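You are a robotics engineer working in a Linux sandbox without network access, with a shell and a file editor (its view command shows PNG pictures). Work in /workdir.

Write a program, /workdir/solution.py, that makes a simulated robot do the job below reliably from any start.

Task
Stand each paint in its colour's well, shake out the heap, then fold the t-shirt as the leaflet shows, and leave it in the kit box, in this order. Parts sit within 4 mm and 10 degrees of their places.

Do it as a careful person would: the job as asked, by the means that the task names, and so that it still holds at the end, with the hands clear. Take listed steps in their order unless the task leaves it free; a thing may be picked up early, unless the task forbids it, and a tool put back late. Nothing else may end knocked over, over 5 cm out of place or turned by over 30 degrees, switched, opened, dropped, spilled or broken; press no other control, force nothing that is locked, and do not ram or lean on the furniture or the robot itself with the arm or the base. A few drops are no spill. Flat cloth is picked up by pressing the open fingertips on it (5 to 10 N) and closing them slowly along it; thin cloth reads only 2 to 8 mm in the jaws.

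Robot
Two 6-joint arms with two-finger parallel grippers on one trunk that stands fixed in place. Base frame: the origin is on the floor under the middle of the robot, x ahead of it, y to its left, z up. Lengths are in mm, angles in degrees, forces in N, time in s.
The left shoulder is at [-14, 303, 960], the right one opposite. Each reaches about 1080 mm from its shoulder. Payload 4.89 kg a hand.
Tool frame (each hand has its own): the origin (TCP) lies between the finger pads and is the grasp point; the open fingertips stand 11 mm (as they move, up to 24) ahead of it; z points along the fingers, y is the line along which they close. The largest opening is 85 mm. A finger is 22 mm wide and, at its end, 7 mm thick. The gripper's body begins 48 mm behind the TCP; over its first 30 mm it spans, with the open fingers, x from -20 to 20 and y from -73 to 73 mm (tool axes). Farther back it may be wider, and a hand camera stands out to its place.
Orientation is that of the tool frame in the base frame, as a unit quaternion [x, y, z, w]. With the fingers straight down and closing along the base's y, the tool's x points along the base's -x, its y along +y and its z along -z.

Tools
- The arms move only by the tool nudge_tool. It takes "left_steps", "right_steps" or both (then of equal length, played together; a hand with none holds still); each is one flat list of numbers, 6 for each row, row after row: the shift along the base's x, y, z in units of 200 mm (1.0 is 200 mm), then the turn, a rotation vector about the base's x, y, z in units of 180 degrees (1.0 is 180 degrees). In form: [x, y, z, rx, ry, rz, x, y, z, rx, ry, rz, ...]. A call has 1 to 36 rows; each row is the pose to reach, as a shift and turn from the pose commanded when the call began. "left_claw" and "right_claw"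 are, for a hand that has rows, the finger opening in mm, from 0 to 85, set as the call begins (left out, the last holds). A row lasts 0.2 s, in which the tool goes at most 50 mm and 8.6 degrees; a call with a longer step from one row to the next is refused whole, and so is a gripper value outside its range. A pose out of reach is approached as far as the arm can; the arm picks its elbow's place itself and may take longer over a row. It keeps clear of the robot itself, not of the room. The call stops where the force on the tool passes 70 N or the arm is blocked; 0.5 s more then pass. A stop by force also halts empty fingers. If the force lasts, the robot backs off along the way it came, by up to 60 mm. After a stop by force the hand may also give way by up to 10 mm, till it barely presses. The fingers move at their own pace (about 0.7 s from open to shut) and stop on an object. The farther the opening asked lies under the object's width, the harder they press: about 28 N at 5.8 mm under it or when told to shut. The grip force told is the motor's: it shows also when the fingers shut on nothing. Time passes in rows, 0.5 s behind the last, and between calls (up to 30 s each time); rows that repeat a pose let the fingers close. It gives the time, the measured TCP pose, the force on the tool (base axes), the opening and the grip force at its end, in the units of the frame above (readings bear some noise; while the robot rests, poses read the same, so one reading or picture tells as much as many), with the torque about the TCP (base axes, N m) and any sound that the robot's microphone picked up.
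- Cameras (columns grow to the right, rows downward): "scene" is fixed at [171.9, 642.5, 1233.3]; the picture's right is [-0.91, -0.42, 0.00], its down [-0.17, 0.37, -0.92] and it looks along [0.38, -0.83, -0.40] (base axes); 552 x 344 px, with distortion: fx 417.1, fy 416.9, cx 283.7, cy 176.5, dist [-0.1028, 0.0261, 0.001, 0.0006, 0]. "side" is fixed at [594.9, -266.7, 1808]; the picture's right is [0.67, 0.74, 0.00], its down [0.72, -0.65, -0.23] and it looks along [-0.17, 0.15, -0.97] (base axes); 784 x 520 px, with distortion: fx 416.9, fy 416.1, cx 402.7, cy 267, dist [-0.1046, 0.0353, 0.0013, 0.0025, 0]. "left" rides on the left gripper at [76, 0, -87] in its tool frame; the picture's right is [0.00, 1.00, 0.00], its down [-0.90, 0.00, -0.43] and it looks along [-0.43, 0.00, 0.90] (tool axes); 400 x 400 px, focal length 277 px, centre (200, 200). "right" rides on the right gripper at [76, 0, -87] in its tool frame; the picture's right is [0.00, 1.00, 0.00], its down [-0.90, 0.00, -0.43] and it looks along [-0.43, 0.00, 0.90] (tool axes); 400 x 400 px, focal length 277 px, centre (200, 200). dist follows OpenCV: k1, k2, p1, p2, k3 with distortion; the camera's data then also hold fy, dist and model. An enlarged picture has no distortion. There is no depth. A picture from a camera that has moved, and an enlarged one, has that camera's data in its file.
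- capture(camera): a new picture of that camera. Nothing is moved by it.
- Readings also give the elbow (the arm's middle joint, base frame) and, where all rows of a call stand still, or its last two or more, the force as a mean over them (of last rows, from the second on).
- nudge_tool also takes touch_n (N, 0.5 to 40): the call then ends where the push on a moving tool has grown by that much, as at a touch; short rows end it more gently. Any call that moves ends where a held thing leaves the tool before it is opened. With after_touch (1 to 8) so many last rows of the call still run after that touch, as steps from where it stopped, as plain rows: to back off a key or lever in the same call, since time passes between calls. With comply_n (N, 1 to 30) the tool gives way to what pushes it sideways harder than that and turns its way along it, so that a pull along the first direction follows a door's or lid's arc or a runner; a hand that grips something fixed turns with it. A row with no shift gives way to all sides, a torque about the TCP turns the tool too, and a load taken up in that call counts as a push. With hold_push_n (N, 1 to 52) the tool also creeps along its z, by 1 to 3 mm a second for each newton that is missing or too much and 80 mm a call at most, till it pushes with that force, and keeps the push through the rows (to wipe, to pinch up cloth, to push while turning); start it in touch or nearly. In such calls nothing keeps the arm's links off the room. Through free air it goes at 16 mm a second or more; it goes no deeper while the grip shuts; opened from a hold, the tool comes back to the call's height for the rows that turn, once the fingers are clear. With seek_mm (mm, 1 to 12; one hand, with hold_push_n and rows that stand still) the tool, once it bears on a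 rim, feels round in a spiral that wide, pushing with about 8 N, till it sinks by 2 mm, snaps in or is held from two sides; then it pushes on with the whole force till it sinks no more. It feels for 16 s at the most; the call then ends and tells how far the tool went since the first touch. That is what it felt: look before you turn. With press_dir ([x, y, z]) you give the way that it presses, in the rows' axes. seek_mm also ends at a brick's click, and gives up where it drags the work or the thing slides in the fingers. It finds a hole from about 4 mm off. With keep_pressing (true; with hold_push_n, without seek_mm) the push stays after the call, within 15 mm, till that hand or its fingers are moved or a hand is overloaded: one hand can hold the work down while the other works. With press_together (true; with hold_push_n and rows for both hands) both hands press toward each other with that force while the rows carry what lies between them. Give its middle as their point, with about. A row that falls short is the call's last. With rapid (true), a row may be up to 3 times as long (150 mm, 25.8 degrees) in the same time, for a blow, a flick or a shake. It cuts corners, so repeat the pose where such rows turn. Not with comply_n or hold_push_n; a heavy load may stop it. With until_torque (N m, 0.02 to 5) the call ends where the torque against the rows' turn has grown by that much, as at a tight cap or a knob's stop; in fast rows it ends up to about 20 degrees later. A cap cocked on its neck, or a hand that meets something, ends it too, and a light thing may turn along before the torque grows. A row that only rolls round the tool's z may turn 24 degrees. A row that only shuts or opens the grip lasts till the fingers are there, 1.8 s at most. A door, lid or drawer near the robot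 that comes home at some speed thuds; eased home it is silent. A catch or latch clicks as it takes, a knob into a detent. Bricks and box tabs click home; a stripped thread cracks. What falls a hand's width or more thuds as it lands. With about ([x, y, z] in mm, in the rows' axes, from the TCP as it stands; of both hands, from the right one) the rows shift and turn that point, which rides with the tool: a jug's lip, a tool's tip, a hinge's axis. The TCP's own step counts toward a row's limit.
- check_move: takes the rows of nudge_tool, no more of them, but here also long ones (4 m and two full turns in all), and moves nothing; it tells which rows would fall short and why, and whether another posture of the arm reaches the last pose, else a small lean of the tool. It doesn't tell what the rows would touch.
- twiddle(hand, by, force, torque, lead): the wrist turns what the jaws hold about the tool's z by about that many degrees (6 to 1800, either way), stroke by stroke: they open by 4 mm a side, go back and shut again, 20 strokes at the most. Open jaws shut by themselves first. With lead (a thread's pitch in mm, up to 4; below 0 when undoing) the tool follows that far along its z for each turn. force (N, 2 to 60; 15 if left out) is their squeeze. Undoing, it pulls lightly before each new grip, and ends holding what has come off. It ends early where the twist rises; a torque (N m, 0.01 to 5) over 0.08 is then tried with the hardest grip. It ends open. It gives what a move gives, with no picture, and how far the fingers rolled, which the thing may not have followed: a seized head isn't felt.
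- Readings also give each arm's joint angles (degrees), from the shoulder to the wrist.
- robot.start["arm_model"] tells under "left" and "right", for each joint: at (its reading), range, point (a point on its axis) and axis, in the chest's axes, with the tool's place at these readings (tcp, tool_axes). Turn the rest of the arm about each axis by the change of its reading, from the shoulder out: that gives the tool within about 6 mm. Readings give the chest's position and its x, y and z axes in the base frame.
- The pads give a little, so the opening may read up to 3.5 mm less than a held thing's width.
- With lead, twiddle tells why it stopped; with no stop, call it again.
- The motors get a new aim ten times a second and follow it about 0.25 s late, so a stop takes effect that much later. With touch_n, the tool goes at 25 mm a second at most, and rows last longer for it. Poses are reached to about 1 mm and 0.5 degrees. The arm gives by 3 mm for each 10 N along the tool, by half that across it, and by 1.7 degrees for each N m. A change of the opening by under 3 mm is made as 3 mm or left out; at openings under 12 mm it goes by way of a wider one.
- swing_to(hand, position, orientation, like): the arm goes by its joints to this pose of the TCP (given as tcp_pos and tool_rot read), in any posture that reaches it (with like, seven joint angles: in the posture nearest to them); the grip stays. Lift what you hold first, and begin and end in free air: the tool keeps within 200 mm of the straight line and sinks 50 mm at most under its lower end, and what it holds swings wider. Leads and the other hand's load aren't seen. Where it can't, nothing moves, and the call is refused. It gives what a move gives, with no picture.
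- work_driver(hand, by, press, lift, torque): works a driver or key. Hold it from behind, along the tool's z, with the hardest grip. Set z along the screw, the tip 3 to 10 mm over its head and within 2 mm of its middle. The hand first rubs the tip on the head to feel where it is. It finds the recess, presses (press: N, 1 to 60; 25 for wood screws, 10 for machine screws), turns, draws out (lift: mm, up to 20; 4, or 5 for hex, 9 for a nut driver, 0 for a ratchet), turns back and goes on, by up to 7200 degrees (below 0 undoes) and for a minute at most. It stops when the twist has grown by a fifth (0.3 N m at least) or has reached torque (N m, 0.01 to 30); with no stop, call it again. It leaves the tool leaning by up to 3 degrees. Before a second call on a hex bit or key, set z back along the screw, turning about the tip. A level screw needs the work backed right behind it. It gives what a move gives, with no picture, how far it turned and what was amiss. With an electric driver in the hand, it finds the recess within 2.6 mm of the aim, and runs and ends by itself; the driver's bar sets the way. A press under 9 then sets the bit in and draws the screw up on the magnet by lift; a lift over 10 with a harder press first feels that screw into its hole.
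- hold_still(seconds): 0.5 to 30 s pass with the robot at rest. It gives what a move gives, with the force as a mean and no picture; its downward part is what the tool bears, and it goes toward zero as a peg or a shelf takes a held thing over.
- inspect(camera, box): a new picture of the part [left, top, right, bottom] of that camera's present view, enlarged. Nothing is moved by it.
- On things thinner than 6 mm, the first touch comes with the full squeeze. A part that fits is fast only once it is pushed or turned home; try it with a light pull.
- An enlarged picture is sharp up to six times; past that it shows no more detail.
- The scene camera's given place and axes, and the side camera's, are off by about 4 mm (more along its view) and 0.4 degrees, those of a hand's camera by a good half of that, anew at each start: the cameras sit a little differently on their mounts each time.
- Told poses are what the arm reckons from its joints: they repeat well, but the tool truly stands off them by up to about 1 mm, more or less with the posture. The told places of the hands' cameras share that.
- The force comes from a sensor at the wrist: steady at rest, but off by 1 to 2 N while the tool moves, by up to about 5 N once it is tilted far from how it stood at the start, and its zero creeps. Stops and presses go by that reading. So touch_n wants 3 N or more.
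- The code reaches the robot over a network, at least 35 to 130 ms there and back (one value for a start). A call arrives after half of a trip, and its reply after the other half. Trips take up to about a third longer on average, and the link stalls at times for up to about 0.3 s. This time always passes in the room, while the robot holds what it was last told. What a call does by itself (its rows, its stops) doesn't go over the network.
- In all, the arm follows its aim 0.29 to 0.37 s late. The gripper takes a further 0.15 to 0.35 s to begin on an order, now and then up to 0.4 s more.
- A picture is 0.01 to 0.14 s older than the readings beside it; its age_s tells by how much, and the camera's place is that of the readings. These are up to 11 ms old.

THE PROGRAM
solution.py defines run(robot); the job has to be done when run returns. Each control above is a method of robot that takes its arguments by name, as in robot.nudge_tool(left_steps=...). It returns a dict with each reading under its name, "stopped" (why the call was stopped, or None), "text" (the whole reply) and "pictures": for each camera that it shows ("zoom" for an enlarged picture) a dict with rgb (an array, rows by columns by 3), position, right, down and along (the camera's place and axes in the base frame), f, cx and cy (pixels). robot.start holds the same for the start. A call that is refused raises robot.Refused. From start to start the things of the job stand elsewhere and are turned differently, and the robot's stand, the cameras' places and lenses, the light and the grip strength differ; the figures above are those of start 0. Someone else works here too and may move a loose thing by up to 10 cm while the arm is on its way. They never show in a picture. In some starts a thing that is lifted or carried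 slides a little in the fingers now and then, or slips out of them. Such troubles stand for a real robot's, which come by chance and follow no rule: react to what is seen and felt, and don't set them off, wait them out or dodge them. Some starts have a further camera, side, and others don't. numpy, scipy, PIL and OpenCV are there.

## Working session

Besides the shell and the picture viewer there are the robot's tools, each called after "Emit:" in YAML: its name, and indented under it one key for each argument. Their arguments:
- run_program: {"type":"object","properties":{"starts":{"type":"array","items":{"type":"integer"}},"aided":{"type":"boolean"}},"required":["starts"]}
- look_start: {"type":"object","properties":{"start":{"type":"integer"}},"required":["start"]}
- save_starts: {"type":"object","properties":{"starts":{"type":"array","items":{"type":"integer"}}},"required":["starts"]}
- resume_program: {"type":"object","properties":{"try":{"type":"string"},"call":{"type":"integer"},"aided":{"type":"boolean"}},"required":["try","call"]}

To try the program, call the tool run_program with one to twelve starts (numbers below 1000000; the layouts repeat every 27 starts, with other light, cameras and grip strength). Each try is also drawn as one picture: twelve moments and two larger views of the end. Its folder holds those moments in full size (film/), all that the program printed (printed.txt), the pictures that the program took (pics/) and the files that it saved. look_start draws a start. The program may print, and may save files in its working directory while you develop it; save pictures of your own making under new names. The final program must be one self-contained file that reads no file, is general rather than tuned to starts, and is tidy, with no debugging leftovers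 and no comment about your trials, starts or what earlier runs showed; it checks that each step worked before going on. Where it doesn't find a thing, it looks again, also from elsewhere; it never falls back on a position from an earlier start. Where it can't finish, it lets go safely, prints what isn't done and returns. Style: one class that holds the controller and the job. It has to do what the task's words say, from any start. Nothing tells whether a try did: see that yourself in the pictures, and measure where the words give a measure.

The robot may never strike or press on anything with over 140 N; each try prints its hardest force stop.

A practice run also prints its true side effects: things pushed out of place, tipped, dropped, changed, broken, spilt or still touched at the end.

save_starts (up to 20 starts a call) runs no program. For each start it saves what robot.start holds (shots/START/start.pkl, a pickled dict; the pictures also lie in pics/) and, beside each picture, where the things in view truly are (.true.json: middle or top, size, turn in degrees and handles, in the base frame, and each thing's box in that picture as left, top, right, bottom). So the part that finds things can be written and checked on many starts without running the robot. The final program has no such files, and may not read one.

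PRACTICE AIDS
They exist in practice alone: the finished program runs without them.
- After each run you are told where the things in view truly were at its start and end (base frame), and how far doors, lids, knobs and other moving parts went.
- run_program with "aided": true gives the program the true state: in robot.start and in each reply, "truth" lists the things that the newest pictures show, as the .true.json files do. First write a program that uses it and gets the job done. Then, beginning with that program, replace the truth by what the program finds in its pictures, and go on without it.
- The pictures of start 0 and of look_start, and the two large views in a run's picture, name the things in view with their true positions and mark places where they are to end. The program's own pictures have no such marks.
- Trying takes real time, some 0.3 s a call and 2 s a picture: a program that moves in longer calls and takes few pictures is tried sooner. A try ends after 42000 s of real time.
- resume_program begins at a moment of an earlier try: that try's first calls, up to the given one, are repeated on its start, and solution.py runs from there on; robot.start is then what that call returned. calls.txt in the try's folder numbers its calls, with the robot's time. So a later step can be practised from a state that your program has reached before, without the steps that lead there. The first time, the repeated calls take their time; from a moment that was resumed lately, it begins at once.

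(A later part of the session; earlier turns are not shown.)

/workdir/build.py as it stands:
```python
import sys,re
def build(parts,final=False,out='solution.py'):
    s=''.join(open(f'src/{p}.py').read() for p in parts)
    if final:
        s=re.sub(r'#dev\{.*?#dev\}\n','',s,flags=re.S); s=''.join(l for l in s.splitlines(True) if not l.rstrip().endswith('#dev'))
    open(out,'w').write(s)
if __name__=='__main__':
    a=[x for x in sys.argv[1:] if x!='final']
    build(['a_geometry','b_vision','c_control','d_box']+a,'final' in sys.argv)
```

```bash
cd /workdir && cat src/b_vision.py src/d_box.py
```

```text
def project(view, points):
    d = np.asarray(points, np.float32) - np.float32(view["position"])
    depth = d @ np.float32(view["along"])
    uv = np.stack([d @ np.float32(view[axis]) for axis in ("right", "down")], -1) / np.maximum(depth, 1)[..., None]
    uv = uv * view["f"] + (view["cx"], view["cy"])
    uv[depth <= 1] = -1e4
    return np.float32(uv.clip(-1e4, 1e4))


def sample(view, xy, z, image=None):
    """What the picture shows at these points of a level plane."""
    uv = project(view, np.concatenate([xy, np.full_like(xy[..., :1], z)], -1)) - 0.5
    return cv2.remap(view["rgb"] if image is None else image, uv[..., 0], uv[..., 1], cv2.INTER_LINEAR)


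def chroma(image):
    image = cv2.GaussianBlur(image.astype(np.float32), (0, 0), 1)
    return image / (image.sum(-1, keepdims=True) + 12)


def green(image):
    c = chroma(image)
    return c[..., 1] - c[..., 0] > 0.05


def yellow(image):
    c = chroma(image)
    return (c[..., 0] - c[..., 2] > 0.2) & (c[..., 1] - c[..., 2] > 0.12)


def coloured(image, white, colour):
    """Where the image has this colour, given how the box's white looks in it."""
    hue, saturation, value = cv2.split(cv2.cvtColor(np.float32(image / white), cv2.COLOR_RGB2HSV))
    label = abs(wrap(hue[..., None] - vec(*HUES.values()))).argmin(-1)
    label[(saturation < 0.26) | (value < 0.22)] = COLOURS.index("black")
    label[(saturation < 0.26) & (value > 0.54) | (value == 0)] = COLOURS.index("pale")
    return label == COLOURS.index(colour)


def disc(size):
    return cv2.getStructuringElement(cv2.MORPH_ELLIPSE, (size, size))


def share(mask, size):
    """The part of a disc round each cell that the mask fills."""
    return cv2.filter2D(np.float32(mask), -1, disc(size) / disc(size).sum(), borderType=cv2.BORDER_CONSTANT)


def peak(score, xy):
    index = np.unravel_index(score.argmax(), score.shape)
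    return score[index], np.float64(xy[index])


def find_circle(view, white, colour, xy, z, radius, reach):
    """The middle of a lid or ring of this colour near xy, or None."""
    patch = xy + grid((-reach - 25,) * 2, (reach + 25,) * 2, 0.25)
    image = sample(view, patch, z)
    likeness = np.clip(2 - 3.2 * (image / white).max(-1), 0, 1) if colour == "black" else coloured(image, white, colour)
    out = norm(grid((-25, -25), (25, 25), 0.25)) - radius
    kernel = -out * np.exp(-out**2 / 4) / (out + radius + 1)
    response = cv2.filter2D(np.float32(likeness), -1, kernel / kernel[out < 0].sum())
    score, middle = peak(response * (norm(patch - xy) <= reach), patch)
    if hasattr(find_circle, 'seen'): find_circle.seen = score  #dev
    return middle if score > 0.4 else None


def white_of(view, box):
    pixels = sample(view, put(box, grid(-BOX + 8, BOX - 8, 4)), RIM).reshape(-1, 3)
    pixels = pixels[pixels.min(1) > 70]
    return np.percentile(pixels if len(pixels) else view["rgb"].reshape(-1, 3), 65, axis=0)


def well_shares(view, box, white):
    """How much of each paint's colour each well shows."""
    patches = [sample(view, put(box, well + grid((-14, -14), (14, 14), 2)), BAR) for well in WELLS]
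    return np.array([[coloured(patch, white, colour).mean() for colour in PAINTS] for patch in patches])


def fit_box(view, guess, level):
    """The place near a guess where the box's outline lies on the picture's edges."""
    edge = along(rectangle(BOX), 4)
    normals = np.sign(edge) * (abs(edge) >= BOX - 1e-6)
    solid = cv2.GaussianBlur(np.float32(~green(view["rgb"])), (0, 0), 3)
    light = np.minimum(view["rgb"][..., 0], np.float32(1.5 * level))

    def mismatch(fit, image, reach):
        inner, outer = (put(fit, edge * (1 + fit[3] / 170) + way * reach * normals)[None] for way in (-1, 1))
        return (sample(view, outer, RIM, image) - sample(view, inner, RIM, image)).mean()

    fit = vec(*guess, 0)
    for image, reach in ((solid, 10), (light, 3), (light, 1)):
        simplex = np.vstack([fit, fit + reach * np.diag((1, 1, 0.4, 0.3 * (image is light)))])
        options = {"initial_simplex": simplex, "xatol": 0.05}
        fit = minimize(mismatch, fit, (image, reach), "Nelder-Mead", options=options).x
    return fit[:3]


def find_box(view):
    """The box's place, with the wells toward its y, or None."""
    xy = MAP[::3, ::3]
    image = sample(view, xy, RIM)
    table = green(image)
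    if table.sum() < 500:
        return None
    level = np.median(image[table][:, 1])
    pale = np.float32(np.clip(image[..., 0] / level - 0.6, 0, 1) * ~table)
    window, scores = grid((-240, -240), (240, 240), 6), []
    for yaw in range(0, 180, 3):
        out = (abs(local(vec(0, 0, yaw), window)) - BOX).max(-1)
        inner, outer = (out < 0) & (out > -24), (out > 4) & (out < 24)
        template = np.float32(inner / inner.sum() - outer / outer.sum())
        scores.append(cv2.filter2D(pale, -1, template, borderType=cv2.BORDER_CONSTANT))
    places, score = np.dstack([xy, 3 * np.argmax(scores, 0)]), np.max(scores, 0)
    fits = []
    for _ in range(4):
        guess = peak(score, places)[1]
        score[norm(xy - guess[:2]) < 22] = 0
        box = fit_box(view, guess, level)
        for place in (box, box - (0, 0, 180)):
            shares = well_shares(view, place, white_of(view, box))
            if len(set(shares.argmax(1)[shares.max(1) > 0.45])) >= 5:
                fits.append((shares.max(1).sum(), *place))
    return vec(*max(fits)[1:]) if fits else None


def lookup(field, xy):
    """A map's values at these points."""
    cell = np.float32((np.reshape(xy, (1, -1, 2)) - MAP[0, 0]) / 2).reshape(-1, 1, 2)
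    parts = [cv2.remap(field, part[..., 1], part[..., 0], cv2.INTER_LINEAR, borderMode=cv2.BORDER_REPLICATE)
             for part in np.array_split(cell, len(cell) // 30000 + 1)]
    return np.concatenate(parts).reshape(np.shape(xy)[:-1])


def depth_in(mask):
    """How far each point of the map is inside the mask; below zero outside."""
    inside, outside = (cv2.distanceTransform(np.uint8(part), cv2.DIST_L2, 5) for part in (mask, ~mask))
    return 2 * (inside - outside) - np.float32(2 * mask - 1)


def lay_out(room):
    """Places for the flat shirt, for turning the box and for the box to wait, given the distance to obstacles."""
    spots, choices = grid((200, -160), (320, 200), 10), []
    needed = np.vstack([along(SHIRT, 30), (LENGTH - 20, BODY + 45), (LENGTH + 25, BODY + 45)])
    for yaw in (0, -5, -10, -15, -20):
        clear = np.minimum(lookup(room, spots[:, :, None] + put(vec(0, 0, yaw), needed)), 25)
        front = np.minimum(lookup(room, spots), 60)
        merit = clear.min(-1) + clear.mean(-1) + 0.2 * front - 0.03 * spots[..., 0] - 0.08 * abs(spots[..., 1] + 30) + yaw / 2
        choices.append((merit.max(), *peak(merit, spots)[1], yaw))
    spot = vec(*max(choices)[1:])
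    lanes = grid((400, -100), (520, spot[1] + 560), 10)
    lane = lanes[np.minimum(lookup(room, lanes[:, 20:]).min(1), 230).argmax(), :17]
    hub = peak(np.minimum(lookup(room, lane), 230) - 0.05 * abs(lane[:, 1]), lane)[1]
    return spot, hub, vec(hub[0], spot[1] + 450, -90)


def contours(mask):
    return cv2.findContours(np.uint8(mask), cv2.RETR_EXTERNAL, cv2.CHAIN_APPROX_NONE)[0]


def filled(contour):
    return cv2.fillPoly(np.zeros(MAP.shape[:2], np.uint8), [contour], 1) > 0


def outline(mask):
    cells = max(contours(mask), key=len)[:, 0]
    return np.float64(MAP[cells[:, 1], cells[:, 0]])


def find_cloth(view, z=TABLE + 4):
    """The shirt on the map: the largest yellow patch that has the table round it, or None."""
    image = sample(view, MAP, z)
    table = green(image)
    top = cv2.findNonZero(cv2.erode(np.uint8(table), disc(5)))
    if top is None:
        return None
    cloth = cv2.morphologyEx(np.uint8(yellow(image) & filled(cv2.convexHull(top))), cv2.MORPH_CLOSE, disc(5))
    patches = [filled(contour) for contour in contours(cloth) if cv2.contourArea(contour) > 1500]
    patches = [patch for patch in patches if table[cv2.dilate(np.uint8(patch), disc(11)) > patch].mean() > 0.2]
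    return max(patches, key=np.sum, default=None)


def find_leaflet(view, room):
    """For each point of the map, its distance from what stands on the table beyond the box."""
    standing = filled(cv2.convexHull(cv2.findNonZero(np.uint8(room > 10)))) & (room < 0) & (MAP[..., 0] > 500)
    heap = find_cloth(view)
    if heap is not None:
        standing &= depth_in(heap) < -16
    standing = max(contours(cv2.morphologyEx(np.uint8(standing), cv2.MORPH_OPEN, disc(11))), key=cv2.contourArea, default=None)
    return None if standing is None else -depth_in(filled(standing))


def print_area(view, cloth):
    """How much of the print shows, in square mm."""
    plain = yellow(sample(view, MAP, TABLE + 4))
    return 4 * (~plain & (depth_in(cloth) > 8)).sum()


def find_tip(cloth, merit):
    """The sharp point of the outline that has most merit, and the way into the cloth from it."""
    points = outline(cloth)
    tip = points[(merit(points) - 150 * lookup(share(cloth, 31), points)).argmax()]
    return tip, unit(MAP[cloth & (norm(MAP - tip) < 45)].mean(0) - tip)


def find_hem(cloth):
    """The shirt's place, if its hem and both sides lie straight, or None."""
    depth = depth_in(cloth)
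    edge = along(np.array([(LENGTH - 160, BODY), (LENGTH, BODY), (LENGTH, -BODY), (LENGTH - 160, -BODY)]), 8)
    edge = edge[(edge[:, 0] > LENGTH - 160)]
    corners = cv2.approxPolyDP(np.float32(outline(cloth)), 8, True)[:, 0]
    fits = []
    for a, b in itertools.permutations(np.float64(corners), 2):
        yaw = bearing(a - b) - 90
        place = vec(*(a + b) / 2 - LENGTH * heading(yaw), yaw)
        if abs(norm(a - b) - 2 * BODY) < 60 and lookup(depth, put(place, (LENGTH - 80, 0))) > 50:
            fit = least_squares(lambda change: lookup(depth, put(place + change - 1, edge)), np.ones(3), diff_step=0.3, loss="soft_l1", f_scale=3)
            fits.append((abs(fit.fun).mean(), *place + fit.x - 1))
    if hasattr(find_hem, 'seen'): find_hem.seen = sorted(round(f[0], 1) for f in fits)  #dev
    return vec(*min(fits)[1:]) if fits and min(fits)[0] < 3.8 else None


def edge_of(cloth, shirt, axis, way, band):
    """How far the cloth reaches one way along an axis of the shirt, within a band across that axis."""
    points = local(shirt, outline(cloth))
    points = points[(points[:, 1 - axis] > band[0]) & (points[:, 1 - axis] < band[1]), axis]
    if not len(points):
        raise Miss("the t-shirt is not where it was")
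    return np.median(points[way * points > (way * points).max() - 14]) + way


def find_cuff(cloth, shirt, side, inset):
    """Where to pinch the sleeve of this side, in the shirt's frame."""
    points = local(shirt, MAP[depth_in(cloth) > inset])
    points = points[(side * points[:, 1] > BODY - 60) & (points[:, 0] < 110 + side * points[:, 1] - 140)]
    reach = points @ heading(side * 61)
    return points[reach > reach.max() - 6].mean(0)


def find_packet(view, box):
    """The points of the cloth that lies in or on the box, in the box's frame, and which of them show the print."""
    xy = grid(-BOX - 60, BOX + 60, 2)
    plain = yellow(sample(view, put(box, xy), FLOOR + 14)) & (abs(xy - (0, 150)) > (BOX[0], 32)).any(-1)
    cloth = np.zeros(plain.shape, np.uint8)
    cv2.fillPoly(cloth, sorted(contours(cv2.morphologyEx(np.uint8(plain), cv2.MORPH_OPEN, disc(3))), key=cv2.contourArea)[-1:], 1)
    return xy[cloth > 0], ~plain[cloth > 0]
    # The box and the paints

    def survey(self):
        """Finds the box from above, and shares out the free part of the table."""
        for shift in ((0, 0), (110, -130), (0, 180)):
            self.reach({hand: over(vec(370, 130 + 190 * side) + shift, TABLE + 720, 0, -8) for hand, side in SIDE.items()}, 85)
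            views = [self.snap(hand) for hand in ("right", "left")]
            found = [box for box in map(find_box, views) if box is not None]
            if found:
                break
        else:
            raise Miss("the kit box is not to be seen")
        self.box = found[0]
        free = (abs(local(self.box, MAP)) - BOX).max(-1) < 22
        for view in views:
            free |= green(sample(view, MAP, TABLE))
        room = depth_in(cv2.morphologyEx(np.uint8(free), cv2.MORPH_CLOSE, disc(9)) > 0)
        self.spot, self.hub, self.park = lay_out(room)
        self.leaflet = find_leaflet(views[0], room)
        self.log(f'survey {self.box.round(1)} spot {self.spot} hub {self.hub} park {self.park}')  #dev

    def see_box(self, hand):
        """Looks at the box from close above, and follows it if it has been moved."""
        for height in (410, 410, 700, 410, 700, 410):
            yaw = natural(hand, self.box, self.box[2], 180)
            view = self.look(hand, over(put(self.box, (0, -25)), TABLE + height, yaw))
            last, box = self.box, find_box(view)
            if box is not None:
                self.box, self.white = box, white_of(view, box)
                if height < 500 and norm((box - last)[:2]) < 25:
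                    return view
        raise Miss("the kit box is not to be seen")

    def pinpoint(self, hand, colour, xy, z, radius, reach, yaw):
        """The middle of a lid or a well's ring, as seen from right above it."""
        for _ in range(3):
            view = self.look(hand, over(xy, z + 190, yaw, 0), 44)
            middle = find_circle(view, white_of(view, self.box), colour, xy, z, radius, reach)
            if middle is None:
                break
            if norm(middle - xy) < 12:
                return middle - put(vec(0, 0, yaw), self.bias.get(hand, (0, 0)))
            xy = middle
        raise Miss(f"the {colour} paint or its well is not where it was")

    def calibrate(self, hand, colour, xy):
        """Finds how the camera sits on its mount, by looking at one lid from two opposite sides."""
        yaw = natural(hand, xy, outward(hand, xy) + 105 * SIDE[hand])
        first, second = (self.pinpoint(hand, colour, xy, LID, 15, 25, turn) for turn in (yaw, yaw - 180 * SIDE[hand]))
        if norm(first - second) > 18:
            raise Miss("the paint moved while it was looked at")
        self.bias[hand] = local(vec(0, 0, yaw), (first - second) / 2)
        self.log(f'bias {self.bias[hand].round(2)}')  #dev

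    def loose_paints(self, view, wells):
        """Where each paint is that does not stand in its well; None where it is not seen."""
        xy = put(self.box, grid(-BOX - 110, BOX + 110, 1))
        image, inside = sample(view, xy, LID), (abs(local(self.box, xy)) < BOX).all(-1)
        eye = np.array(view["position"])
        below = eye[:2] + (xy - eye[:2]) * (eye[2] - BAR) / (eye[2] - LID)
        places = {}
        for colour, well in wells.items():
            well, mask = put(self.box, well), coloured(image, self.white, colour)
            lid = norm(xy - well) < 10.5
            if mask[lid].mean() < 0.9 or np.ptp(np.percentile((image[lid] / self.white).max(1), (4, 96))) > 0.2:
                mask &= norm(below - well) > 22
                score, middle = peak((share(mask, 25) - 0.7 * share(mask, 61)) * (0.5 + 0.5 * inside), xy)
                places[colour] = middle if score > 0.25 else None
        return places

    def stand_paints(self):
        spots = put(self.box, [*WELLS[::5], *rectangle(vec(70, 90))])
        work = {side: [q for xy in spots for yaw in [natural(side, xy, self.box[2], 180)]
                       for q in (pose(xy, LID, yaw), over(xy, LID + 190, yaw, 0))] for side in SIDE}
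        hand = min(SIDE, key=lambda side: strain(side, work[side], aside(OTHER[side], work[side])).max())
        self.reach({OTHER[hand]: aside(OTHER[hand], work[hand]), hand: self.at(hand)}, 85)
        wells, misses = None, 0
        while misses < 10:
            try:
                view = self.see_box(hand)
                if wells is None:
                    wells = dict(zip(PAINTS, WELLS[well_shares(view, self.box, self.white).argmax(0)]))
                loose = self.loose_paints(view, wells)
                self.log(f'box {self.box.round(1)} loose ' + str({k: v if v is None else local(self.box, v).round().tolist() for k, v in loose.items()}))  #dev
                if not loose:
                    return
                seen = {colour: xy for colour, xy in loose.items() if xy is not None}
                if not seen:
                    raise Miss(f"the {' and the '.join(loose)} paint is not to be seen")
                colour = max(seen, key=lambda name: local(self.box, seen[name])[1])
                if hand not in self.bias:
                    self.calibrate(hand, colour, seen[colour])
                self.stand_paint(hand, colour, seen.pop(colour), wells[colour], list(seen.values()))
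                misses += 0.3
            except Miss as miss:
                misses, reason = misses + 1, miss
                self.log(f'MISS {miss}')  #dev
                self.let_go()
        raise Miss(reason)

    def stand_paint(self, hand, colour, lid, well, others):
        yaw = natural(hand, (lid + put(self.box, well)) / 2, self.box[2], 180)
        well = self.pinpoint(hand, colour, put(self.box, well), BAR, 19.5, 9, yaw)
        lid = self.pinpoint(hand, colour, lid, LID, 15, 30, yaw)
        seat = LID + 11
        self.go({hand: [pose(lid, seat + 60, yaw), pose(lid, seat + 22, yaw)]}, step=25, rest=1)
        self.go({hand: pose(lid, seat, yaw)}, touch_n=6)
        self.grip({hand: 24})
        self.log(f'gripped {colour} {lid.round(1)} {self.truth.get(colour + " fabric paint", {}).get("centre")}')  #dev
        if abs(self.opening(hand) - 30) > 2.5:
            raise Miss(f"the {colour} paint is not between the fingers")
        before = well - 45 * heading(self.box[2] + 90)
        crowded = any(norm(np.linspace(lid, before, 30) - other).min() < 44 for other in others)
        z = seat + (52 if crowded or (abs(local(self.box, lid)) > BOX).any() else 26)
        if self.move({hand: [pose(xy, z, yaw) for xy in (lid, before, well)]}, step=25, rest=1) and self.opening(hand) > 27:
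            self.move({hand: pose(well, seat + 20, yaw)}, step=15, rest=1)
            self.log(f'above {well.round(1)} {self.at(hand).round(1)}')  #dev
            self.move({hand: pose(well, seat - 0.5, yaw)}, touch_n=4)
            self.log(f'down {self.at(hand).round(1)}')  #dev
            if self.at(hand)[2] > seat + 10:
                self.grip({hand: 24}, 2, hold_push_n=7, seek_mm=4)
                self.log(f'SEEK {self.at(hand).round(1)} {self.state["text"][:300]}')  #dev
        if self.opening(hand) < 27:
            raise Miss(f"the {colour} paint slipped out of the fingers")
        if self.at(hand)[2] > seat + 8:
            self.move({hand: [pose(xy, z + 10, yaw) for xy in (well, before, lid)]}, step=25)
            self.move({hand: pose(lid, seat - 5, yaw)}, touch_n=4)
            raise Miss(f"the {colour} paint does not go into its well")
        self.release([hand], 40)

    def slide_box(self, goal):
        """Takes the box by the bar that has the wells, and slides it to a place; it is turned at the hub."""
        for _ in range(8):
            self.see_box("left")
            start, end = self.box, vec(*goal[:2], self.box[2] + wrap(goal[2] - self.box[2]))
            self.log(f'box at {start.round()} goal {end.round()}')  #dev
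            if norm((end - start)[:2]) < 12 and abs(end - start)[2] < 5:
                return
            keys = [start, end]
            if abs(end - start)[2] > 20:
                keys[1:1] = vec(*self.hub, start[2]), vec(*self.hub, end[2])
            places = np.vstack([start] + [np.linspace(a, b, 2 + int(max(norm((b - a)[:2]) / 30, abs(b - a)[2] / 6)))[1:]
                                          for a, b in zip(keys, keys[1:])])
            options = []
            for x, spin in itertools.product((-20.5, 20.5), (0, 180)):
                yaw = natural("left", put(start, (x, 141.5)), start[2] + spin) - start[2]
                path = np.array([pose(put(place, (x, 141.5)), BAR + 10, place[2] + yaw) for place in places])
                easy = np.cumprod(strain("left", path) < 15).sum()
                options.append((easy - abs(arm("left", path)[1]).max() / 300, path[:easy]))
            path = max(options, key=lambda option: option[0])[1]
            if len(path) < 2:
                break
            self.reach({"left": path[0] + 75 * RISE}, 76, path)
            self.go({"left": path[0] + 30 * RISE}, step=20)
            if self.move({"left": path[0]}, touch_n=8):
                self.grip({"left": 40})
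                self.log('bar')  #dev
                if 46 < self.opening("left") < 60:
                    self.move({"left": list(path[1:])}, step=48)
                    self.box = places[len(path) - 1]
                self.log(f'slid to {self.box.round()}')  #dev
            self.release(["left"], 72, 80)
        raise Miss("the kit box does not slide")

    def let_go(self):
        """Opens the hands that are down at the table, and lifts them."""
        for hand in SIDE:
            if self.at(hand)[2] < LID + 80:
                self.release([hand], min(self.opening(hand) + 14, 85))
```

```bash
cd /workdir && python build.py e_cloth x_cloth && python -c "import solution"
```

```text
(no output)
```

Emit:
run_program:
  starts: [81,82,85,86,88,90,91,92,93,96,101,103]
  aided: true

```text
start 81: the program ran to its end; ended at 134 s after 94 calls; force stops 0; side effects: none; picture: runs/013_start81/film.png
truly, at the start (base frame, mm): kit box middle [421.0, -195.0, 757.0], turned 64.0 degrees; red fabric paint middle [460.0, -141.0, 766.0], turned 64.0 degrees; orange fabric paint middle [468.0, -291.0, 766.0], turned 64.0 degrees; green fabric paint middle [430.0, -199.0, 766.0], turned 64.0 degrees; blue fabric paint middle [530.0, -172.0, 766.0], turned 64.0 degrees; purple fabric paint middle [399.0, -255.0, 766.0], turned 64.0 degrees; black fabric paint middle [503.0, -232.0, 766.0], turned 64.0 degrees; kit box inside top [443.0, -206.0, 745.0], turned 64.0 degrees; yellow t-shirt middle [874.0, -281.0, 772.0], its own corners (two of the hem, then the upper outer ends) [[794.0, -280.0, 741.0], [867.0, -277.0, 741.0], [917.0, -382.0, 741.0], [823.0, -200.0, 741.0]], the middle of its top edge [956.0, -308.0, 745.0], 20% lying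 open; stamping kit leaflet middle [788.0, 123.0, 873.0], turned -87.0 degrees
truly, at the end (base frame, mm): kit box middle [421.0, -195.0, 757.0], turned 64.0 degrees; red fabric paint middle [460.0, -141.0, 766.0], turned 64.0 degrees; orange fabric paint middle [468.0, -291.0, 766.0], turned 64.0 degrees; green fabric paint middle [285.0, -153.0, 766.0], turned 68.0 degrees; blue fabric paint middle [530.0, -172.0, 766.0], turned 64.0 degrees; purple fabric paint middle [320.0, -79.0, 766.0], turned 64.0 degrees; black fabric paint middle [503.0, -232.0, 766.0], turned 64.0 degrees; kit box inside top [443.0, -206.0, 745.0], turned 64.0 degrees; yellow t-shirt middle [874.0, -281.0, 772.0], its own corners (two of the hem, then the upper outer ends) [[794.0, -280.0, 741.0], [867.0, -277.0, 741.0], [917.0, -382.0, 741.0], [823.0, -200.0, 741.0]], the middle of its top edge [956.0, -308.0, 745.0], 20% lying open
EXC

start 82: the program ran to its end; ended at 582 s after 306 calls; force stops 0; side effects: none; picture: runs/013_start82/film.png
truly, at the start (base frame, mm): kit box middle [463.0, 46.0, 757.0], turned 165.0 degrees; red fabric paint middle [402.0, 75.0, 766.0], turned 165.0 degrees; orange fabric paint middle [549.0, 110.0, 766.0], turned 165.0 degrees; green fabric paint middle [466.0, 56.0, 766.0], turned 165.0 degrees; blue fabric paint middle [420.0, 149.0, 766.0], turned 165.0 degrees; purple fabric paint middle [526.0, 35.0, 766.0], turned 165.0 degrees; black fabric paint middle [485.0, 133.0, 766.0], turned 165.0 degrees; kit box inside top [470.0, 70.0, 745.0], turned 165.0 degrees; yellow t-shirt middle [858.0, -222.0, 772.0], its own corners (two of the hem, then the upper outer ends) [[781.0, -201.0, 741.0], [853.0, -217.0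, 741.0], [873.0, -331.0, 741.0], [830.0, -132.0, 741.0]], the middle of its top edge [930.0, -270.0, 745.0], 21% lying open; stamping kit leaflet middle [816.0, 207.0, 873.0], turned -80.0 degrees
truly, at the end (base frame, mm): kit box middle [460.0, 413.0, 757.0], turned -90.0 degrees; red fabric paint middle [601.0, 517.0, 766.0], turned -86.0 degrees; orange fabric paint middle [601.0, 475.0, 766.0], turned -87.0 degrees; green fabric paint middle [601.0, 434.0, 766.0], turned -89.0 degrees; blue fabric paint middle [601.0, 392.0, 766.0], turned -88.0 degrees; purple fabric paint middle [601.0, 351.0, 766.0], turned -86.0 degrees; black fabric paint middle [602.0, 311.0, 766.0], turned -88.0 degrees; kit box inside top [435.0, 413.0, 745.0], turned -90.0 degrees; yellow t-shirt middle [327.0, 16.0, 747.0], its own corners (two of the hem, then the upper outer ends) [[427.0, -41.0, 749.0], [239.0, -234.0, 742.0], [508.0, -96.0, 741.0], [263.0, 199.0, 755.0]], the middle of its top edge [414.0, 147.0, 742.0], 57% lying open
EXC

start 85: the program ran to its end; ended at 487 s after 270 calls; force stops 0; side effects: none; picture: runs/013_start85/film.png
truly, at the start (base frame, mm): kit box middle [452.0, 8.0, 757.0], turned -67.0 degrees; red fabric paint middle [466.0, -58.0, 766.0], turned -67.0 degrees; orange fabric paint middle [349.0, 36.0, 766.0], turned -67.0 degrees; green fabric paint middle [443.0, 4.0, 766.0], turned -67.0 degrees; blue fabric paint middle [397.0, -89.0, 766.0], turned -67.0 degrees; purple fabric paint middle [421.0, 64.0, 766.0], turned -67.0 degrees; black fabric paint middle [370.0, -29.0, 766.0], turned -67.0 degrees; kit box inside top [429.0, -2.0, 745.0], turned -67.0 degrees; yellow t-shirt middle [827.0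, -31.0, 772.0], its own corners (two of the hem, then the upper outer ends) [[749.0, -47.0, 741.0], [819.0, -28.0, 741.0], [890.0, -121.0, 741.0], [761.0, 37.0, 741.0]], the middle of its top edge [913.0, -41.0, 745.0], 21% lying open; stamping kit leaflet middle [793.0, 372.0, 873.0], turned -90.0 degrees
truly, at the end (base frame, mm): kit box middle [446.0, 9.0, 757.0], turned -67.0 degrees; red fabric paint middle [536.0, 157.0, 766.0], turned -65.0 degrees; orange fabric paint middle [552.0, 119.0, 766.0], turned -73.0 degrees; green fabric paint middle [568.0, 81.0, 766.0], turned -65.0 degrees; blue fabric paint middle [584.0, 44.0, 766.0], turned -70.0 degrees; purple fabric paint middle [600.0, 5.0, 766.0], turned -69.0 degrees; black fabric paint middle [616.0, -32.0, 766.0], turned -71.0 degrees; kit box inside top [423.0, -1.0, 745.0], turned -67.0 degrees; yellow t-shirt middle [392.0, -6.0, 762.0], its own corners (two of the hem, then the upper outer ends) [[464.0, 74.0, 752.0], [501.0, -31.0, 750.0], [428.0, 0.0, 756.0], [412.0, 36.0, 773.0]], the middle of its top edge [481.0, 65.0, 753.0], 24% lying open; stamping kit leaflet middle [793.0, 372.0, 873.0], turned -90.0 degrees

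start 86: the program ran to its end; ended at 617 s after 325 calls; force stops 0; side effects: none; picture: runs/013_start86/film.png
truly, at the start (base frame, mm): kit box middle [471.0, -42.0, 757.0], turned -125.0 degrees; red fabric paint middle [424.0, -89.0, 766.0], turned -125.0 degrees; orange fabric paint middle [441.0, 61.0, 766.0], turned -125.0 degrees; green fabric paint middle [463.0, -36.0, 766.0], turned -125.0 degrees; blue fabric paint middle [360.0, -47.0, 766.0], turned -125.0 degrees; purple fabric paint middle [503.0, 14.0, 766.0], turned -125.0 degrees; black fabric paint middle [397.0, 9.0, 766.0], turned -125.0 degrees; kit box inside top [451.0, -27.0, 745.0], turned -125.0 degrees; yellow t-shirt middle [857.0, -71.0, 772.0], its own corners (two of the hem, then the upper outer ends) [[787.0, -108.0, 741.0], [849.0, -70.0, 741.0], [943.0, -140.0, 741.0], [775.0, -24.0, 741.0]], the middle of its top edge [943.0, -57.0, 745.0], 21% lying open; stamping kit leaflet middle [821.0, 255.0, 873.0], turned -87.0 degrees
truly, at the end (base frame, mm): kit box middle [469.0, 449.0, 757.0], turned -90.0 degrees; red fabric paint middle [612.0, 551.0, 766.0], turned -91.0 degrees; orange fabric paint middle [612.0, 510.0, 766.0], turned -90.0 degrees; green fabric paint middle [611.0, 470.0, 766.0], turned -91.0 degrees; blue fabric paint middle [611.0, 428.0, 766.0], turned -85.0 degrees; purple fabric paint middle [611.0, 387.0, 766.0], turned -89.0 degrees; black fabric paint middle [611.0, 346.0, 766.0], turned -90.0 degrees; kit box inside top [444.0, 449.0, 745.0], turned -90.0 degrees; yellow t-shirt middle [300.0, -24.0, 754.0], its own corners (two of the hem, then the upper outer ends) [[437.0, 80.0, 743.0], [249.0, 196.0, 742.0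], [337.0, 2.0, 758.0], [377.0, -159.0, 744.0]], the middle of its top edge [251.0, -117.0, 773.0], 42% lying open
EXC

start 88: the program ran to its end; ended at 544 s after 276 calls; force stops 0; side effects: none; picture: runs/013_start88/film.png
truly, at the start (base frame, mm): kit box middle [353.0, 42.0, 757.0], turned -13.0 degrees; red fabric paint middle [415.0, 15.0, 766.0], turned -13.0 degrees; orange fabric paint middle [270.0, -24.0, 766.0], turned -13.0 degrees; green fabric paint middle [351.0, 32.0, 766.0], turned -13.0 degrees; blue fabric paint middle [399.0, -59.0, 766.0], turned -13.0 degrees; purple fabric paint middle [290.0, 51.0, 766.0], turned -13.0 degrees; black fabric paint middle [334.0, -46.0, 766.0], turned -13.0 degrees; kit box inside top [347.0, 18.0, 745.0], turned -13.0 degrees; yellow t-shirt middle [855.0, -136.0, 772.0], its own corners (two of the hem, then the upper outer ends) [[777.0, -147.0, 741.0], [848.0, -133.0, 741.0], [912.0, -231.0, 741.0], [795.0, -64.0, 741.0]], the middle of its top edge [941.0, -153.0, 745.0], 21% lying open; stamping kit leaflet middle [754.0, 343.0, 873.0], turned -105.0 degrees
truly, at the end (base frame, mm): kit box middle [347.0, 50.0, 757.0], turned -14.0 degrees; red fabric paint middle [282.0, 212.0, 766.0], turned -14.0 degrees; orange fabric paint middle [322.0, 202.0, 766.0], turned -15.0 degrees; green fabric paint middle [362.0, 191.0, 766.0], turned -13.0 degrees; blue fabric paint middle [402.0, 182.0, 766.0], turned -14.0 degrees; purple fabric paint middle [441.0, 171.0, 766.0], turned -15.0 degrees; black fabric paint middle [481.0, 162.0, 766.0], turned -14.0 degrees; kit box inside top [340.0, 26.0, 745.0], turned -14.0 degrees; yellow t-shirt middle [325.0, -2.0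, 762.0], its own corners (two of the hem, then the upper outer ends) [[316.0, 100.0, 751.0], [432.0, 47.0, 747.0], [291.0, 11.0, 757.0], [320.0, 33.0, 760.0]], the middle of its top edge [331.0, 111.0, 747.0], 25% lying open; stamping kit leaflet middle [754.0, 343.0, 873.0], turned -105.0 degrees

start 90: the program ran to its end; ended at 599 s after 316 calls; force stops 0; side effects: none; picture: runs/013_start90/film.png
truly, at the start (base frame, mm): kit box middle [476.0, -43.0, 757.0], turned 52.0 degrees; red fabric paint middle [526.0, 2.0, 766.0], turned 52.0 degrees; orange fabric paint middle [502.0, -147.0, 766.0], turned 52.0 degrees; green fabric paint middle [484.0, -49.0, 766.0], turned 52.0 degrees; blue fabric paint middle [587.0, -43.0, 766.0], turned 52.0 degrees; purple fabric paint middle [441.0, -97.0, 766.0], turned 52.0 degrees; black fabric paint middle [548.0, -97.0, 766.0], turned 52.0 degrees; kit box inside top [496.0, -58.0, 745.0], turned 52.0 degrees; yellow t-shirt middle [832.0, -55.0, 772.0], its own corners (two of the hem, then the upper outer ends) [[754.0, -67.0, 741.0], [825.0, -52.0, 741.0], [890.0, -149.0, 741.0], [770.0, 16.0, 741.0]], the middle of its top edge [918.0, -70.0, 745.0], 21% lying open; stamping kit leaflet middle [805.0, 300.0, 873.0], turned -90.0 degrees
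truly, at the end (base frame, mm): kit box middle [419.0, 464.0, 757.0], turned -90.0 degrees; red fabric paint middle [561.0, 566.0, 766.0], turned -99.0 degrees; orange fabric paint middle [561.0, 525.0, 766.0], turned -96.0 degrees; green fabric paint middle [561.0, 485.0, 766.0], turned -91.0 degrees; blue fabric paint middle [560.0, 443.0, 766.0], turned -92.0 degrees; purple fabric paint middle [560.0, 402.0, 766.0], turned -98.0 degrees; black fabric paint middle [559.0, 361.0, 766.0], turned -99.0 degrees; kit box inside top [394.0, 464.0, 745.0], turned -90.0 degrees; yellow t-shirt middle [271.0, -18.0, 751.0], its own corners (two of the hem, then the upper outer ends) [[243.0, -243.0, 767.0], [430.0, -15.0, 742.0], [241.0, 247.0, 756.0], [241.0, -235.0, 744.0]], the middle of its top edge [305.0, 14.0, 760.0], 36% lying open
EXC

start 91: the program ran to its end; ended at 669 s after 351 calls; force stops 0; side effects: none; picture: runs/013_start91/film.png
truly, at the start (base frame, mm): kit box middle [384.0, 23.0, 757.0], turned -162.0 degrees; red fabric paint middle [317.0, 15.0, 766.0], turned -162.0 degrees; orange fabric paint middle [421.0, 123.0, 766.0], turned -162.0 degrees; green fabric paint middle [381.0, 33.0, 766.0], turned -162.0 degrees; blue fabric paint middle [292.0, 87.0, 766.0], turned -162.0 degrees; purple fabric paint middle [443.0, 48.0, 766.0], turned -162.0 degrees; black fabric paint middle [354.0, 108.0, 766.0], turned -162.0 degrees; kit box inside top [376.0, 47.0, 745.0], turned -162.0 degrees; yellow t-shirt middle [839.0, -71.0, 772.0], its own corners (two of the hem, then the upper outer ends) [[762.0, -89.0, 741.0], [832.0, -69.0, 741.0], [904.0, -161.0, 741.0], [773.0, -4.0, 741.0]], the middle of its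 top edge [926.0, -80.0, 745.0], 21% lying open; stamping kit leaflet middle [764.0, 310.0, 873.0], turned -105.0 degrees
truly, at the end (base frame, mm): kit box middle [400.0, 456.0, 757.0], turned -90.0 degrees; red fabric paint middle [541.0, 559.0, 766.0], turned -90.0 degrees; orange fabric paint middle [541.0, 518.0, 766.0], turned -92.0 degrees; green fabric paint middle [540.0, 477.0, 766.0], turned -90.0 degrees; blue fabric paint middle [541.0, 436.0, 766.0], turned -91.0 degrees; purple fabric paint middle [541.0, 395.0, 766.0], turned -89.0 degrees; black fabric paint middle [541.0, 354.0, 766.0], turned -91.0 degrees; kit box inside top [375.0, 456.0, 745.0], turned -90.0 degrees; yellow t-shirt middle [327.0, -3.0, 746.0], its own corners (two of the hem, then the upper outer ends) [[467.0, -224.0, 742.0], [549.0, 86.0, 753.0], [310.0, 257.0, 741.0], [183.0, -204.0, 744.0]], the middle of its top edge [334.0, 3.0, 746.0], 69% lying open
EXC

start 92: the program ran to its end; ended at 639 s after 329 calls; force stops 0; side effects: none; picture: runs/013_start92/film.png
truly, at the start (base frame, mm): kit box middle [414.0, 91.0, 757.0], turned 87.0 degrees; red fabric paint middle [430.0, 156.0, 766.0], turned 87.0 degrees; orange fabric paint middle [495.0, 20.0, 766.0], turned 87.0 degrees; green fabric paint middle [424.0, 90.0, 766.0], turned 87.0 degrees; blue fabric paint middle [506.0, 154.0, 766.0], turned 87.0 degrees; purple fabric paint middle [417.0, 26.0, 766.0], turned 87.0 degrees; black fabric paint middle [504.0, 88.0, 766.0], turned 87.0 degrees; kit box inside top [439.0, 89.0, 745.0], turned 87.0 degrees; yellow t-shirt middle [849.0, -15.0, 772.0], its own corners (two of the hem, then the upper outer ends) [[770.0,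 -18.0, 741.0], [842.0, -11.0, 741.0], [897.0, -114.0, 741.0], [795.0, 63.0, 741.0]], the middle of its top edge [933.0, -39.0, 745.0], 20% lying open; stamping kit leaflet middle [784.0, 289.0, 873.0], turned -76.0 degrees
truly, at the end (base frame, mm): kit box middle [420.0, 507.0, 757.0], turned -90.0 degrees; red fabric paint middle [561.0, 609.0, 766.0], turned -99.0 degrees; orange fabric paint middle [561.0, 568.0, 766.0], turned -103.0 degrees; green fabric paint middle [560.0, 527.0, 766.0], turned -100.0 degrees; blue fabric paint middle [560.0, 486.0, 766.0], turned -94.0 degrees; purple fabric paint middle [560.0, 445.0, 766.0], turned -99.0 degrees; black fabric paint middle [560.0, 404.0, 766.0], turned -101.0 degrees; kit box inside top [395.0, 507.0, 745.0], turned -90.0 degrees; yellow t-shirt middle [306.0, 7.0, 750.0], its own corners (two of the hem, then the upper outer ends) [[359.0, 59.0, 744.0], [264.0, 215.0, 742.0], [482.0, 117.0, 755.0], [205.0, -77.0, 771.0]], the middle of its top edge [386.0, -117.0, 746.0], 56% lying open
EXC

start 93: the program ran to its end; ended at 491 s after 257 calls; force stops 0; side effects: none; picture: runs/013_start93/film.png
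truly, at the start (base frame, mm): kit box middle [359.0, -24.0, 757.0], turned 90.0 degrees; red fabric paint middle [372.0, 41.0, 766.0], turned 90.0 degrees; orange fabric paint middle [443.0, -91.0, 766.0], turned 90.0 degrees; green fabric paint middle [369.0, -25.0, 766.0], turned 90.0 degrees; blue fabric paint middle [448.0, 43.0, 766.0], turned 90.0 degrees; purple fabric paint middle [365.0, -88.0, 766.0], turned 90.0 degrees; black fabric paint middle [449.0, -23.0, 766.0], turned 90.0 degrees; kit box inside top [384.0, -25.0, 745.0], turned 90.0 degrees; yellow t-shirt middle [821.0, -130.0, 772.0], its own corners (two of the hem, then the upper outer ends) [[742.0, -127.0, 741.0], [815.0, -126.0, 741.0], [860.0, -233.0, 741.0], [774.0, -48.0, 741.0]], the middle of its top edge [902.0, -161.0, 745.0], 20% lying open; stamping kit leaflet middle [786.0, 276.0, 873.0], turned -94.0 degrees
truly, at the end (base frame, mm): kit box middle [365.0, -17.0, 757.0], turned 90.0 degrees; red fabric paint middle [223.0, -120.0, 766.0], turned 88.0 degrees; orange fabric paint middle [222.0, -79.0, 766.0], turned 89.0 degrees; green fabric paint middle [223.0, -37.0, 766.0], turned 86.0 degrees; blue fabric paint middle [224.0, 3.0, 766.0], turned 89.0 degrees; purple fabric paint middle [223.0, 45.0, 766.0], turned 93.0 degrees; black fabric paint middle [223.0, 86.0, 766.0], turned 91.0 degrees; kit box inside top [390.0, -18.0, 745.0], turned 90.0 degrees; yellow t-shirt middle [414.0, -26.0, 761.0], its own corners (two of the hem, then the upper outer ends) [[308.0, -56.0, 753.0], [324.0, 49.0, 749.0], [413.0, -72.0, 763.0], [361.0, -30.0, 765.0]], the middle of its top edge [307.0, -56.0, 757.0], 25% lying open; stamping kit leaflet middle [786.0, 276.0, 873.0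], turned -94.0 degrees

start 96: the program ran to its end; ended at 479 s after 264 calls; force stops 0; side effects: none; picture: runs/013_start96/film.png
truly, at the start (base frame, mm): kit box middle [490.0, -27.0, 757.0], turned 125.0 degrees; red fabric paint middle [463.0, 34.0, 766.0], turned 125.0 degrees; orange fabric paint middle [597.0, -34.0, 766.0], turned 125.0 degrees; green fabric paint middle [498.0, -21.0, 766.0], turned 125.0 degrees; blue fabric paint middle [524.0, 79.0, 766.0], turned 125.0 degrees; purple fabric paint middle [531.0, -76.0, 766.0], turned 125.0 degrees; black fabric paint middle [563.0, 26.0, 766.0], turned 125.0 degrees; kit box inside top [511.0, -13.0, 745.0], turned 125.0 degrees; yellow t-shirt middle [905.0, -166.0, 772.0], its own corners (two of the hem, then the upper outer ends) [[827.0, -158.0, 741.0], [899.0, -162.0, 741.0], [938.0, -272.0, 741.0], [864.0, -81.0, 741.0]], the middle of its top edge [984.0, -202.0, 745.0], 20% lying open; stamping kit leaflet middle [837.0, 171.0, 873.0], turned -90.0 degrees
truly, at the end (base frame, mm): kit box middle [485.0, -24.0, 757.0], turned 127.0 degrees; red fabric paint middle [433.0, -191.0, 766.0], turned 123.0 degrees; orange fabric paint middle [409.0, -158.0, 766.0], turned 124.0 degrees; green fabric paint middle [384.0, -124.0, 766.0], turned 130.0 degrees; blue fabric paint middle [359.0, -92.0, 766.0], turned 133.0 degrees; purple fabric paint middle [334.0, -59.0, 766.0], turned 136.0 degrees; black fabric paint middle [310.0, -26.0, 766.0], turned 137.0 degrees; kit box inside top [505.0, -9.0, 745.0], turned 127.0 degrees; yellow t-shirt middle [531.0, -1.0, 762.0], its own corners (two of the hem, then the upper outer ends) [[468.0, -62.0, 747.0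], [418.0, 38.0, 762.0], [518.0, -20.0, 753.0], [494.0, -52.0, 765.0]], the middle of its top edge [439.0, -83.0, 747.0], 26% lying open

start 101: the program ran to its end; ended at 607 s after 336 calls; force stops 1, the hardest at 70 N; side effects: none; picture: runs/013_start101/film.png
truly, at the start (base frame, mm): kit box middle [499.0, -127.0, 757.0], turned -78.0 degrees; red fabric paint middle [502.0, -194.0, 766.0], turned -78.0 degrees; orange fabric paint middle [403.0, -80.0, 766.0], turned -78.0 degrees; green fabric paint middle [489.0, -129.0, 766.0], turned -78.0 degrees; blue fabric paint middle [428.0, -212.0, 766.0], turned -78.0 degrees; purple fabric paint middle [479.0, -66.0, 766.0], turned -78.0 degrees; black fabric paint middle [412.0, -148.0, 766.0], turned -78.0 degrees; kit box inside top [475.0, -132.0, 745.0], turned -78.0 degrees; yellow t-shirt middle [901.0, -181.0, 772.0], its own corners (two of the hem, then the upper outer ends) [[823.0, -195.0, 741.0], [894.0, -178.0, 741.0], [962.0, -273.0, 741.0], [837.0, -112.0, 741.0]], the middle of its top edge [987.0, -193.0, 745.0], 21% lying open; stamping kit leaflet middle [838.0, 217.0, 873.0], turned -97.0 degrees
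truly, at the end (base frame, mm): kit box middle [469.0, 460.0, 757.0], turned -90.0 degrees; red fabric paint middle [610.0, 564.0, 766.0], turned -90.0 degrees; orange fabric paint middle [611.0, 523.0, 766.0], turned -89.0 degrees; green fabric paint middle [611.0, 481.0, 766.0], turned -90.0 degrees; blue fabric paint middle [611.0, 441.0, 766.0], turned -91.0 degrees; purple fabric paint middle [611.0, 400.0, 766.0], turned -91.0 degrees; black fabric paint middle [610.0, 359.0, 766.0], turned -89.0 degrees; kit box inside top [444.0, 460.0, 745.0], turned -90.0 degrees; yellow t-shirt middle [464.0, 5.0, 745.0], its own corners (two of the hem, then the upper outer ends) [[692.0, -147.0, 749.0], [690.0, 164.0, 746.0], [328.0, 178.0, 745.0], [324.0, -176.0, 741.0]], the middle of its top edge [264.0, 4.0, 742.0], 94% lying open; stamping kit leaflet middle [838.0, 217.0, 873.0], turned -97.0 degrees
EXC

start 103: the program ran to its end; ended at 529 s after 271 calls; force stops 0; side effects: none; picture: runs/013_start103/film.png
truly, at the start (base frame, mm): kit box middle [586.0, 103.0, 757.0], turned -175.0 degrees; red fabric paint middle [519.0, 110.0, 766.0], turned -175.0 degrees; orange fabric paint middle [645.0, 192.0, 766.0], turned -175.0 degrees; green fabric paint middle [585.0, 113.0, 766.0], turned -175.0 degrees; blue fabric paint middle [511.0, 185.0, 766.0], turned -175.0 degrees; purple fabric paint middle [649.0, 114.0, 766.0], turned -175.0 degrees; black fabric paint middle [577.0, 193.0, 766.0], turned -175.0 degrees; kit box inside top [584.0, 128.0, 745.0], turned -175.0 degrees; yellow t-shirt middle [969.0, -122.0, 772.0], its own corners (two of the hem, then the upper outer ends) [[889.0, -121.0, 741.0], [962.0,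 -118.0, 741.0], [1011.0, -224.0, 741.0], [919.0, -41.0, 741.0]], the middle of its top edge [1051.0, -150.0, 745.0], 21% lying open; stamping kit leaflet middle [897.0, 206.0, 873.0], turned -94.0 degrees
truly, at the end (base frame, mm): kit box middle [520.0, 413.0, 757.0], turned -90.0 degrees; red fabric paint middle [661.0, 517.0, 766.0], turned -90.0 degrees; orange fabric paint middle [661.0, 476.0, 766.0], turned -90.0 degrees; green fabric paint middle [661.0, 435.0, 766.0], turned -94.0 degrees; blue fabric paint middle [661.0, 394.0, 766.0], turned -87.0 degrees; purple fabric paint middle [661.0, 353.0, 766.0], turned -86.0 degrees; black fabric paint middle [662.0, 311.0, 766.0], turned -88.0 degrees; kit box inside top [495.0, 412.0, 745.0], turned -90.0 degrees; yellow t-shirt middle [388.0, -60.0, 747.0], its own corners (two of the hem, then the upper outer ends) [[328.0, 202.0, 742.0], [491.0, -29.0, 749.0], [312.0, -309.0, 749.0], [556.0, 69.0, 748.0]], the middle of its top edge [480.0, -181.0, 742.0], 54% lying open
EXC
```

```bash
cd /workdir && ls runs | grep 013 && for s in 81 82 85 86 88 90 91 92 93 96 101 103; do echo "== $s"; tail -n 3 runs/013_start$s/log.txt | cut -c1-170; grep -E "real" runs/013_start$s/log.txt | tail -n 1 | cut -c1-30; done
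```

```text
013_start101
013_start103
013_start81
013_start82
013_start85
013_start86
013_start88
013_start90
013_start91
013_start92
013_start93
013_start96
== 81
    raise Miss(reason)
<run_path>.Miss: the red paint or its well is not where it was

[133.6s real 298] MISS the red
== 82
                                           ^^^^^^^^^^^^^^^^^^
TimeoutError

[579.4s real 8385] laid L[260,
== 85
[478.1s real 5852] slid to [448.   4. -67.] L[586, 40, 769, -67, 1, 0] o54.0 F[0.8, -1.0, -2.1] R[580, -480, 1120, -7, 0, 0] o36.4 F[0.3, 0.8, 0.5]
[483.6s real 5883] box at [442.   5. -67.] goal [448.   4. -67.] L[447, -57, 1050, -67, -4, 11] o85.3 F[-0.2, -0.7, -0.8] R[580, -480, 1120, -7, 0, 0] o36.4 F[0.8, 0.7, 0
[483.6s real 5883] HOME [442.4   5.3 -67. ] [448.5   4.2 -66.9] L[447, -57, 1050, -67, -4, 11] o85.3 F[-0.2, -0.7, -0.8] R[580, -480, 1120, -7, 0, 0] o36.4 F[0.8, 0.7, 0.
[483.6s real 5883] HOME [442.4
== 86
                                           ^^^^^^^^^^^^^^^^^^
TimeoutError

[615.1s real 7818] laid L[272,
== 88
[536.1s real 6685] slid to [352.  49. -14.] L[406, 182, 769, -14, 0, 0] o53.9 F[-0.6, -0.3, -0.5] R[579, -480, 1120, -7, 0, 0] o36.3 F[0.5, -0.2, 0.0]
[541.5s real 6716] box at [347.  50. -14.] goal [352.  49. -14.] L[400, 11, 1050, -14, -12, 3] o85.1 F[-0.2, -1.0, 0.1] R[579, -480, 1120, -7, 0, 0] o36.3 F[0.6, 0.3, 0.3
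[541.5s real 6716] HOME [347.   50.2 -14.4] [351.6  48.6 -14. ] L[400, 11, 1050, -14, -12, 3] o85.1 F[-0.2, -1.0, 0.1] R[579, -480, 1120, -7, 0, 0] o36.3 F[0.6, 0.3, 0.3]
[541.5s real 6716] HOME [347. 
== 90
                                           ^^^^^^^^^^^^^^^^^^
TimeoutError

[596.9s real 7907] laid L[250,
== 91
                                           ^^^^^^^^^^^^^^^^^^
TimeoutError

[666.4s real 8191] laid L[305,
== 92
                                           ^^^^^^^^^^^^^^^^^^
TimeoutError

[636.1s real 8003] laid L[228,
== 93
[480.4s real 6087] slid to [360. -26.  90.] L[223, -2, 770, 90, 0, 0] o54.0 F[0.8, -0.1, -1.8] R[580, -480, 1120, -7, 0, 0] o36.8 F[-0.4, 0.0, -0.1]
[487.8s real 6129] box at [365. -19.  90.] goal [360. -26.  90.] L[384, -82, 1049, -90, 0, 12] o85.2 F[-0.5, 0.1, -0.1] R[580, -480, 1120, -7, 0, 0] o36.8 F[-0.3, -0.2, 0
[487.8s real 6129] HOME [365.4 -18.7  89.9] [360.  -25.6  89.7] L[384, -82, 1049, -90, 0, 12] o85.2 F[-0.5, 0.1, -0.1] R[580, -480, 1120, -7, 0, 0] o36.8 F[-0.3, -0.2, 0.
[487.8s real 6129] HOME [365.4
== 96
[471.5s real 5756] slid to [489. -28. 124.] L[383, -125, 770, -54, 0, 0] o54.4 F[0.7, 0.3, 2.3] R[580, -480, 1120, -7, 0, 0] o36.0 F[-0.1, -0.3, -0.1]
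[475.9s real 5771] box at [484. -24. 127.] goal [489. -28. 124.] L[542, -60, 1050, -56, -7, 10] o85.2 F[-0.4, 0.6, 0.0] R[580, -480, 1120, -7, 0, 0] o36.0 F[-0.6, 0.6, 0.
[475.9s real 5771] HOME [484.  -24.4 126.7] [489.3 -28.1 124.2] L[542, -60, 1050, -56, -7, 10] o85.2 F[-0.4, 0.6, 0.0] R[580, -480, 1120, -7, 0, 0] o36.0 F[-0.6, 0.6, 0.5
[475.9s real 5771] HOME [484. 
== 101
                                           ^^^^^^^^^^^^^^^^^^
TimeoutError

[603.5s real 7928] laid L[674,
== 103
                                           ^^^^^^^^^^^^^^^^^^
TimeoutError

[526.3s real 7787] laid L[333,
```

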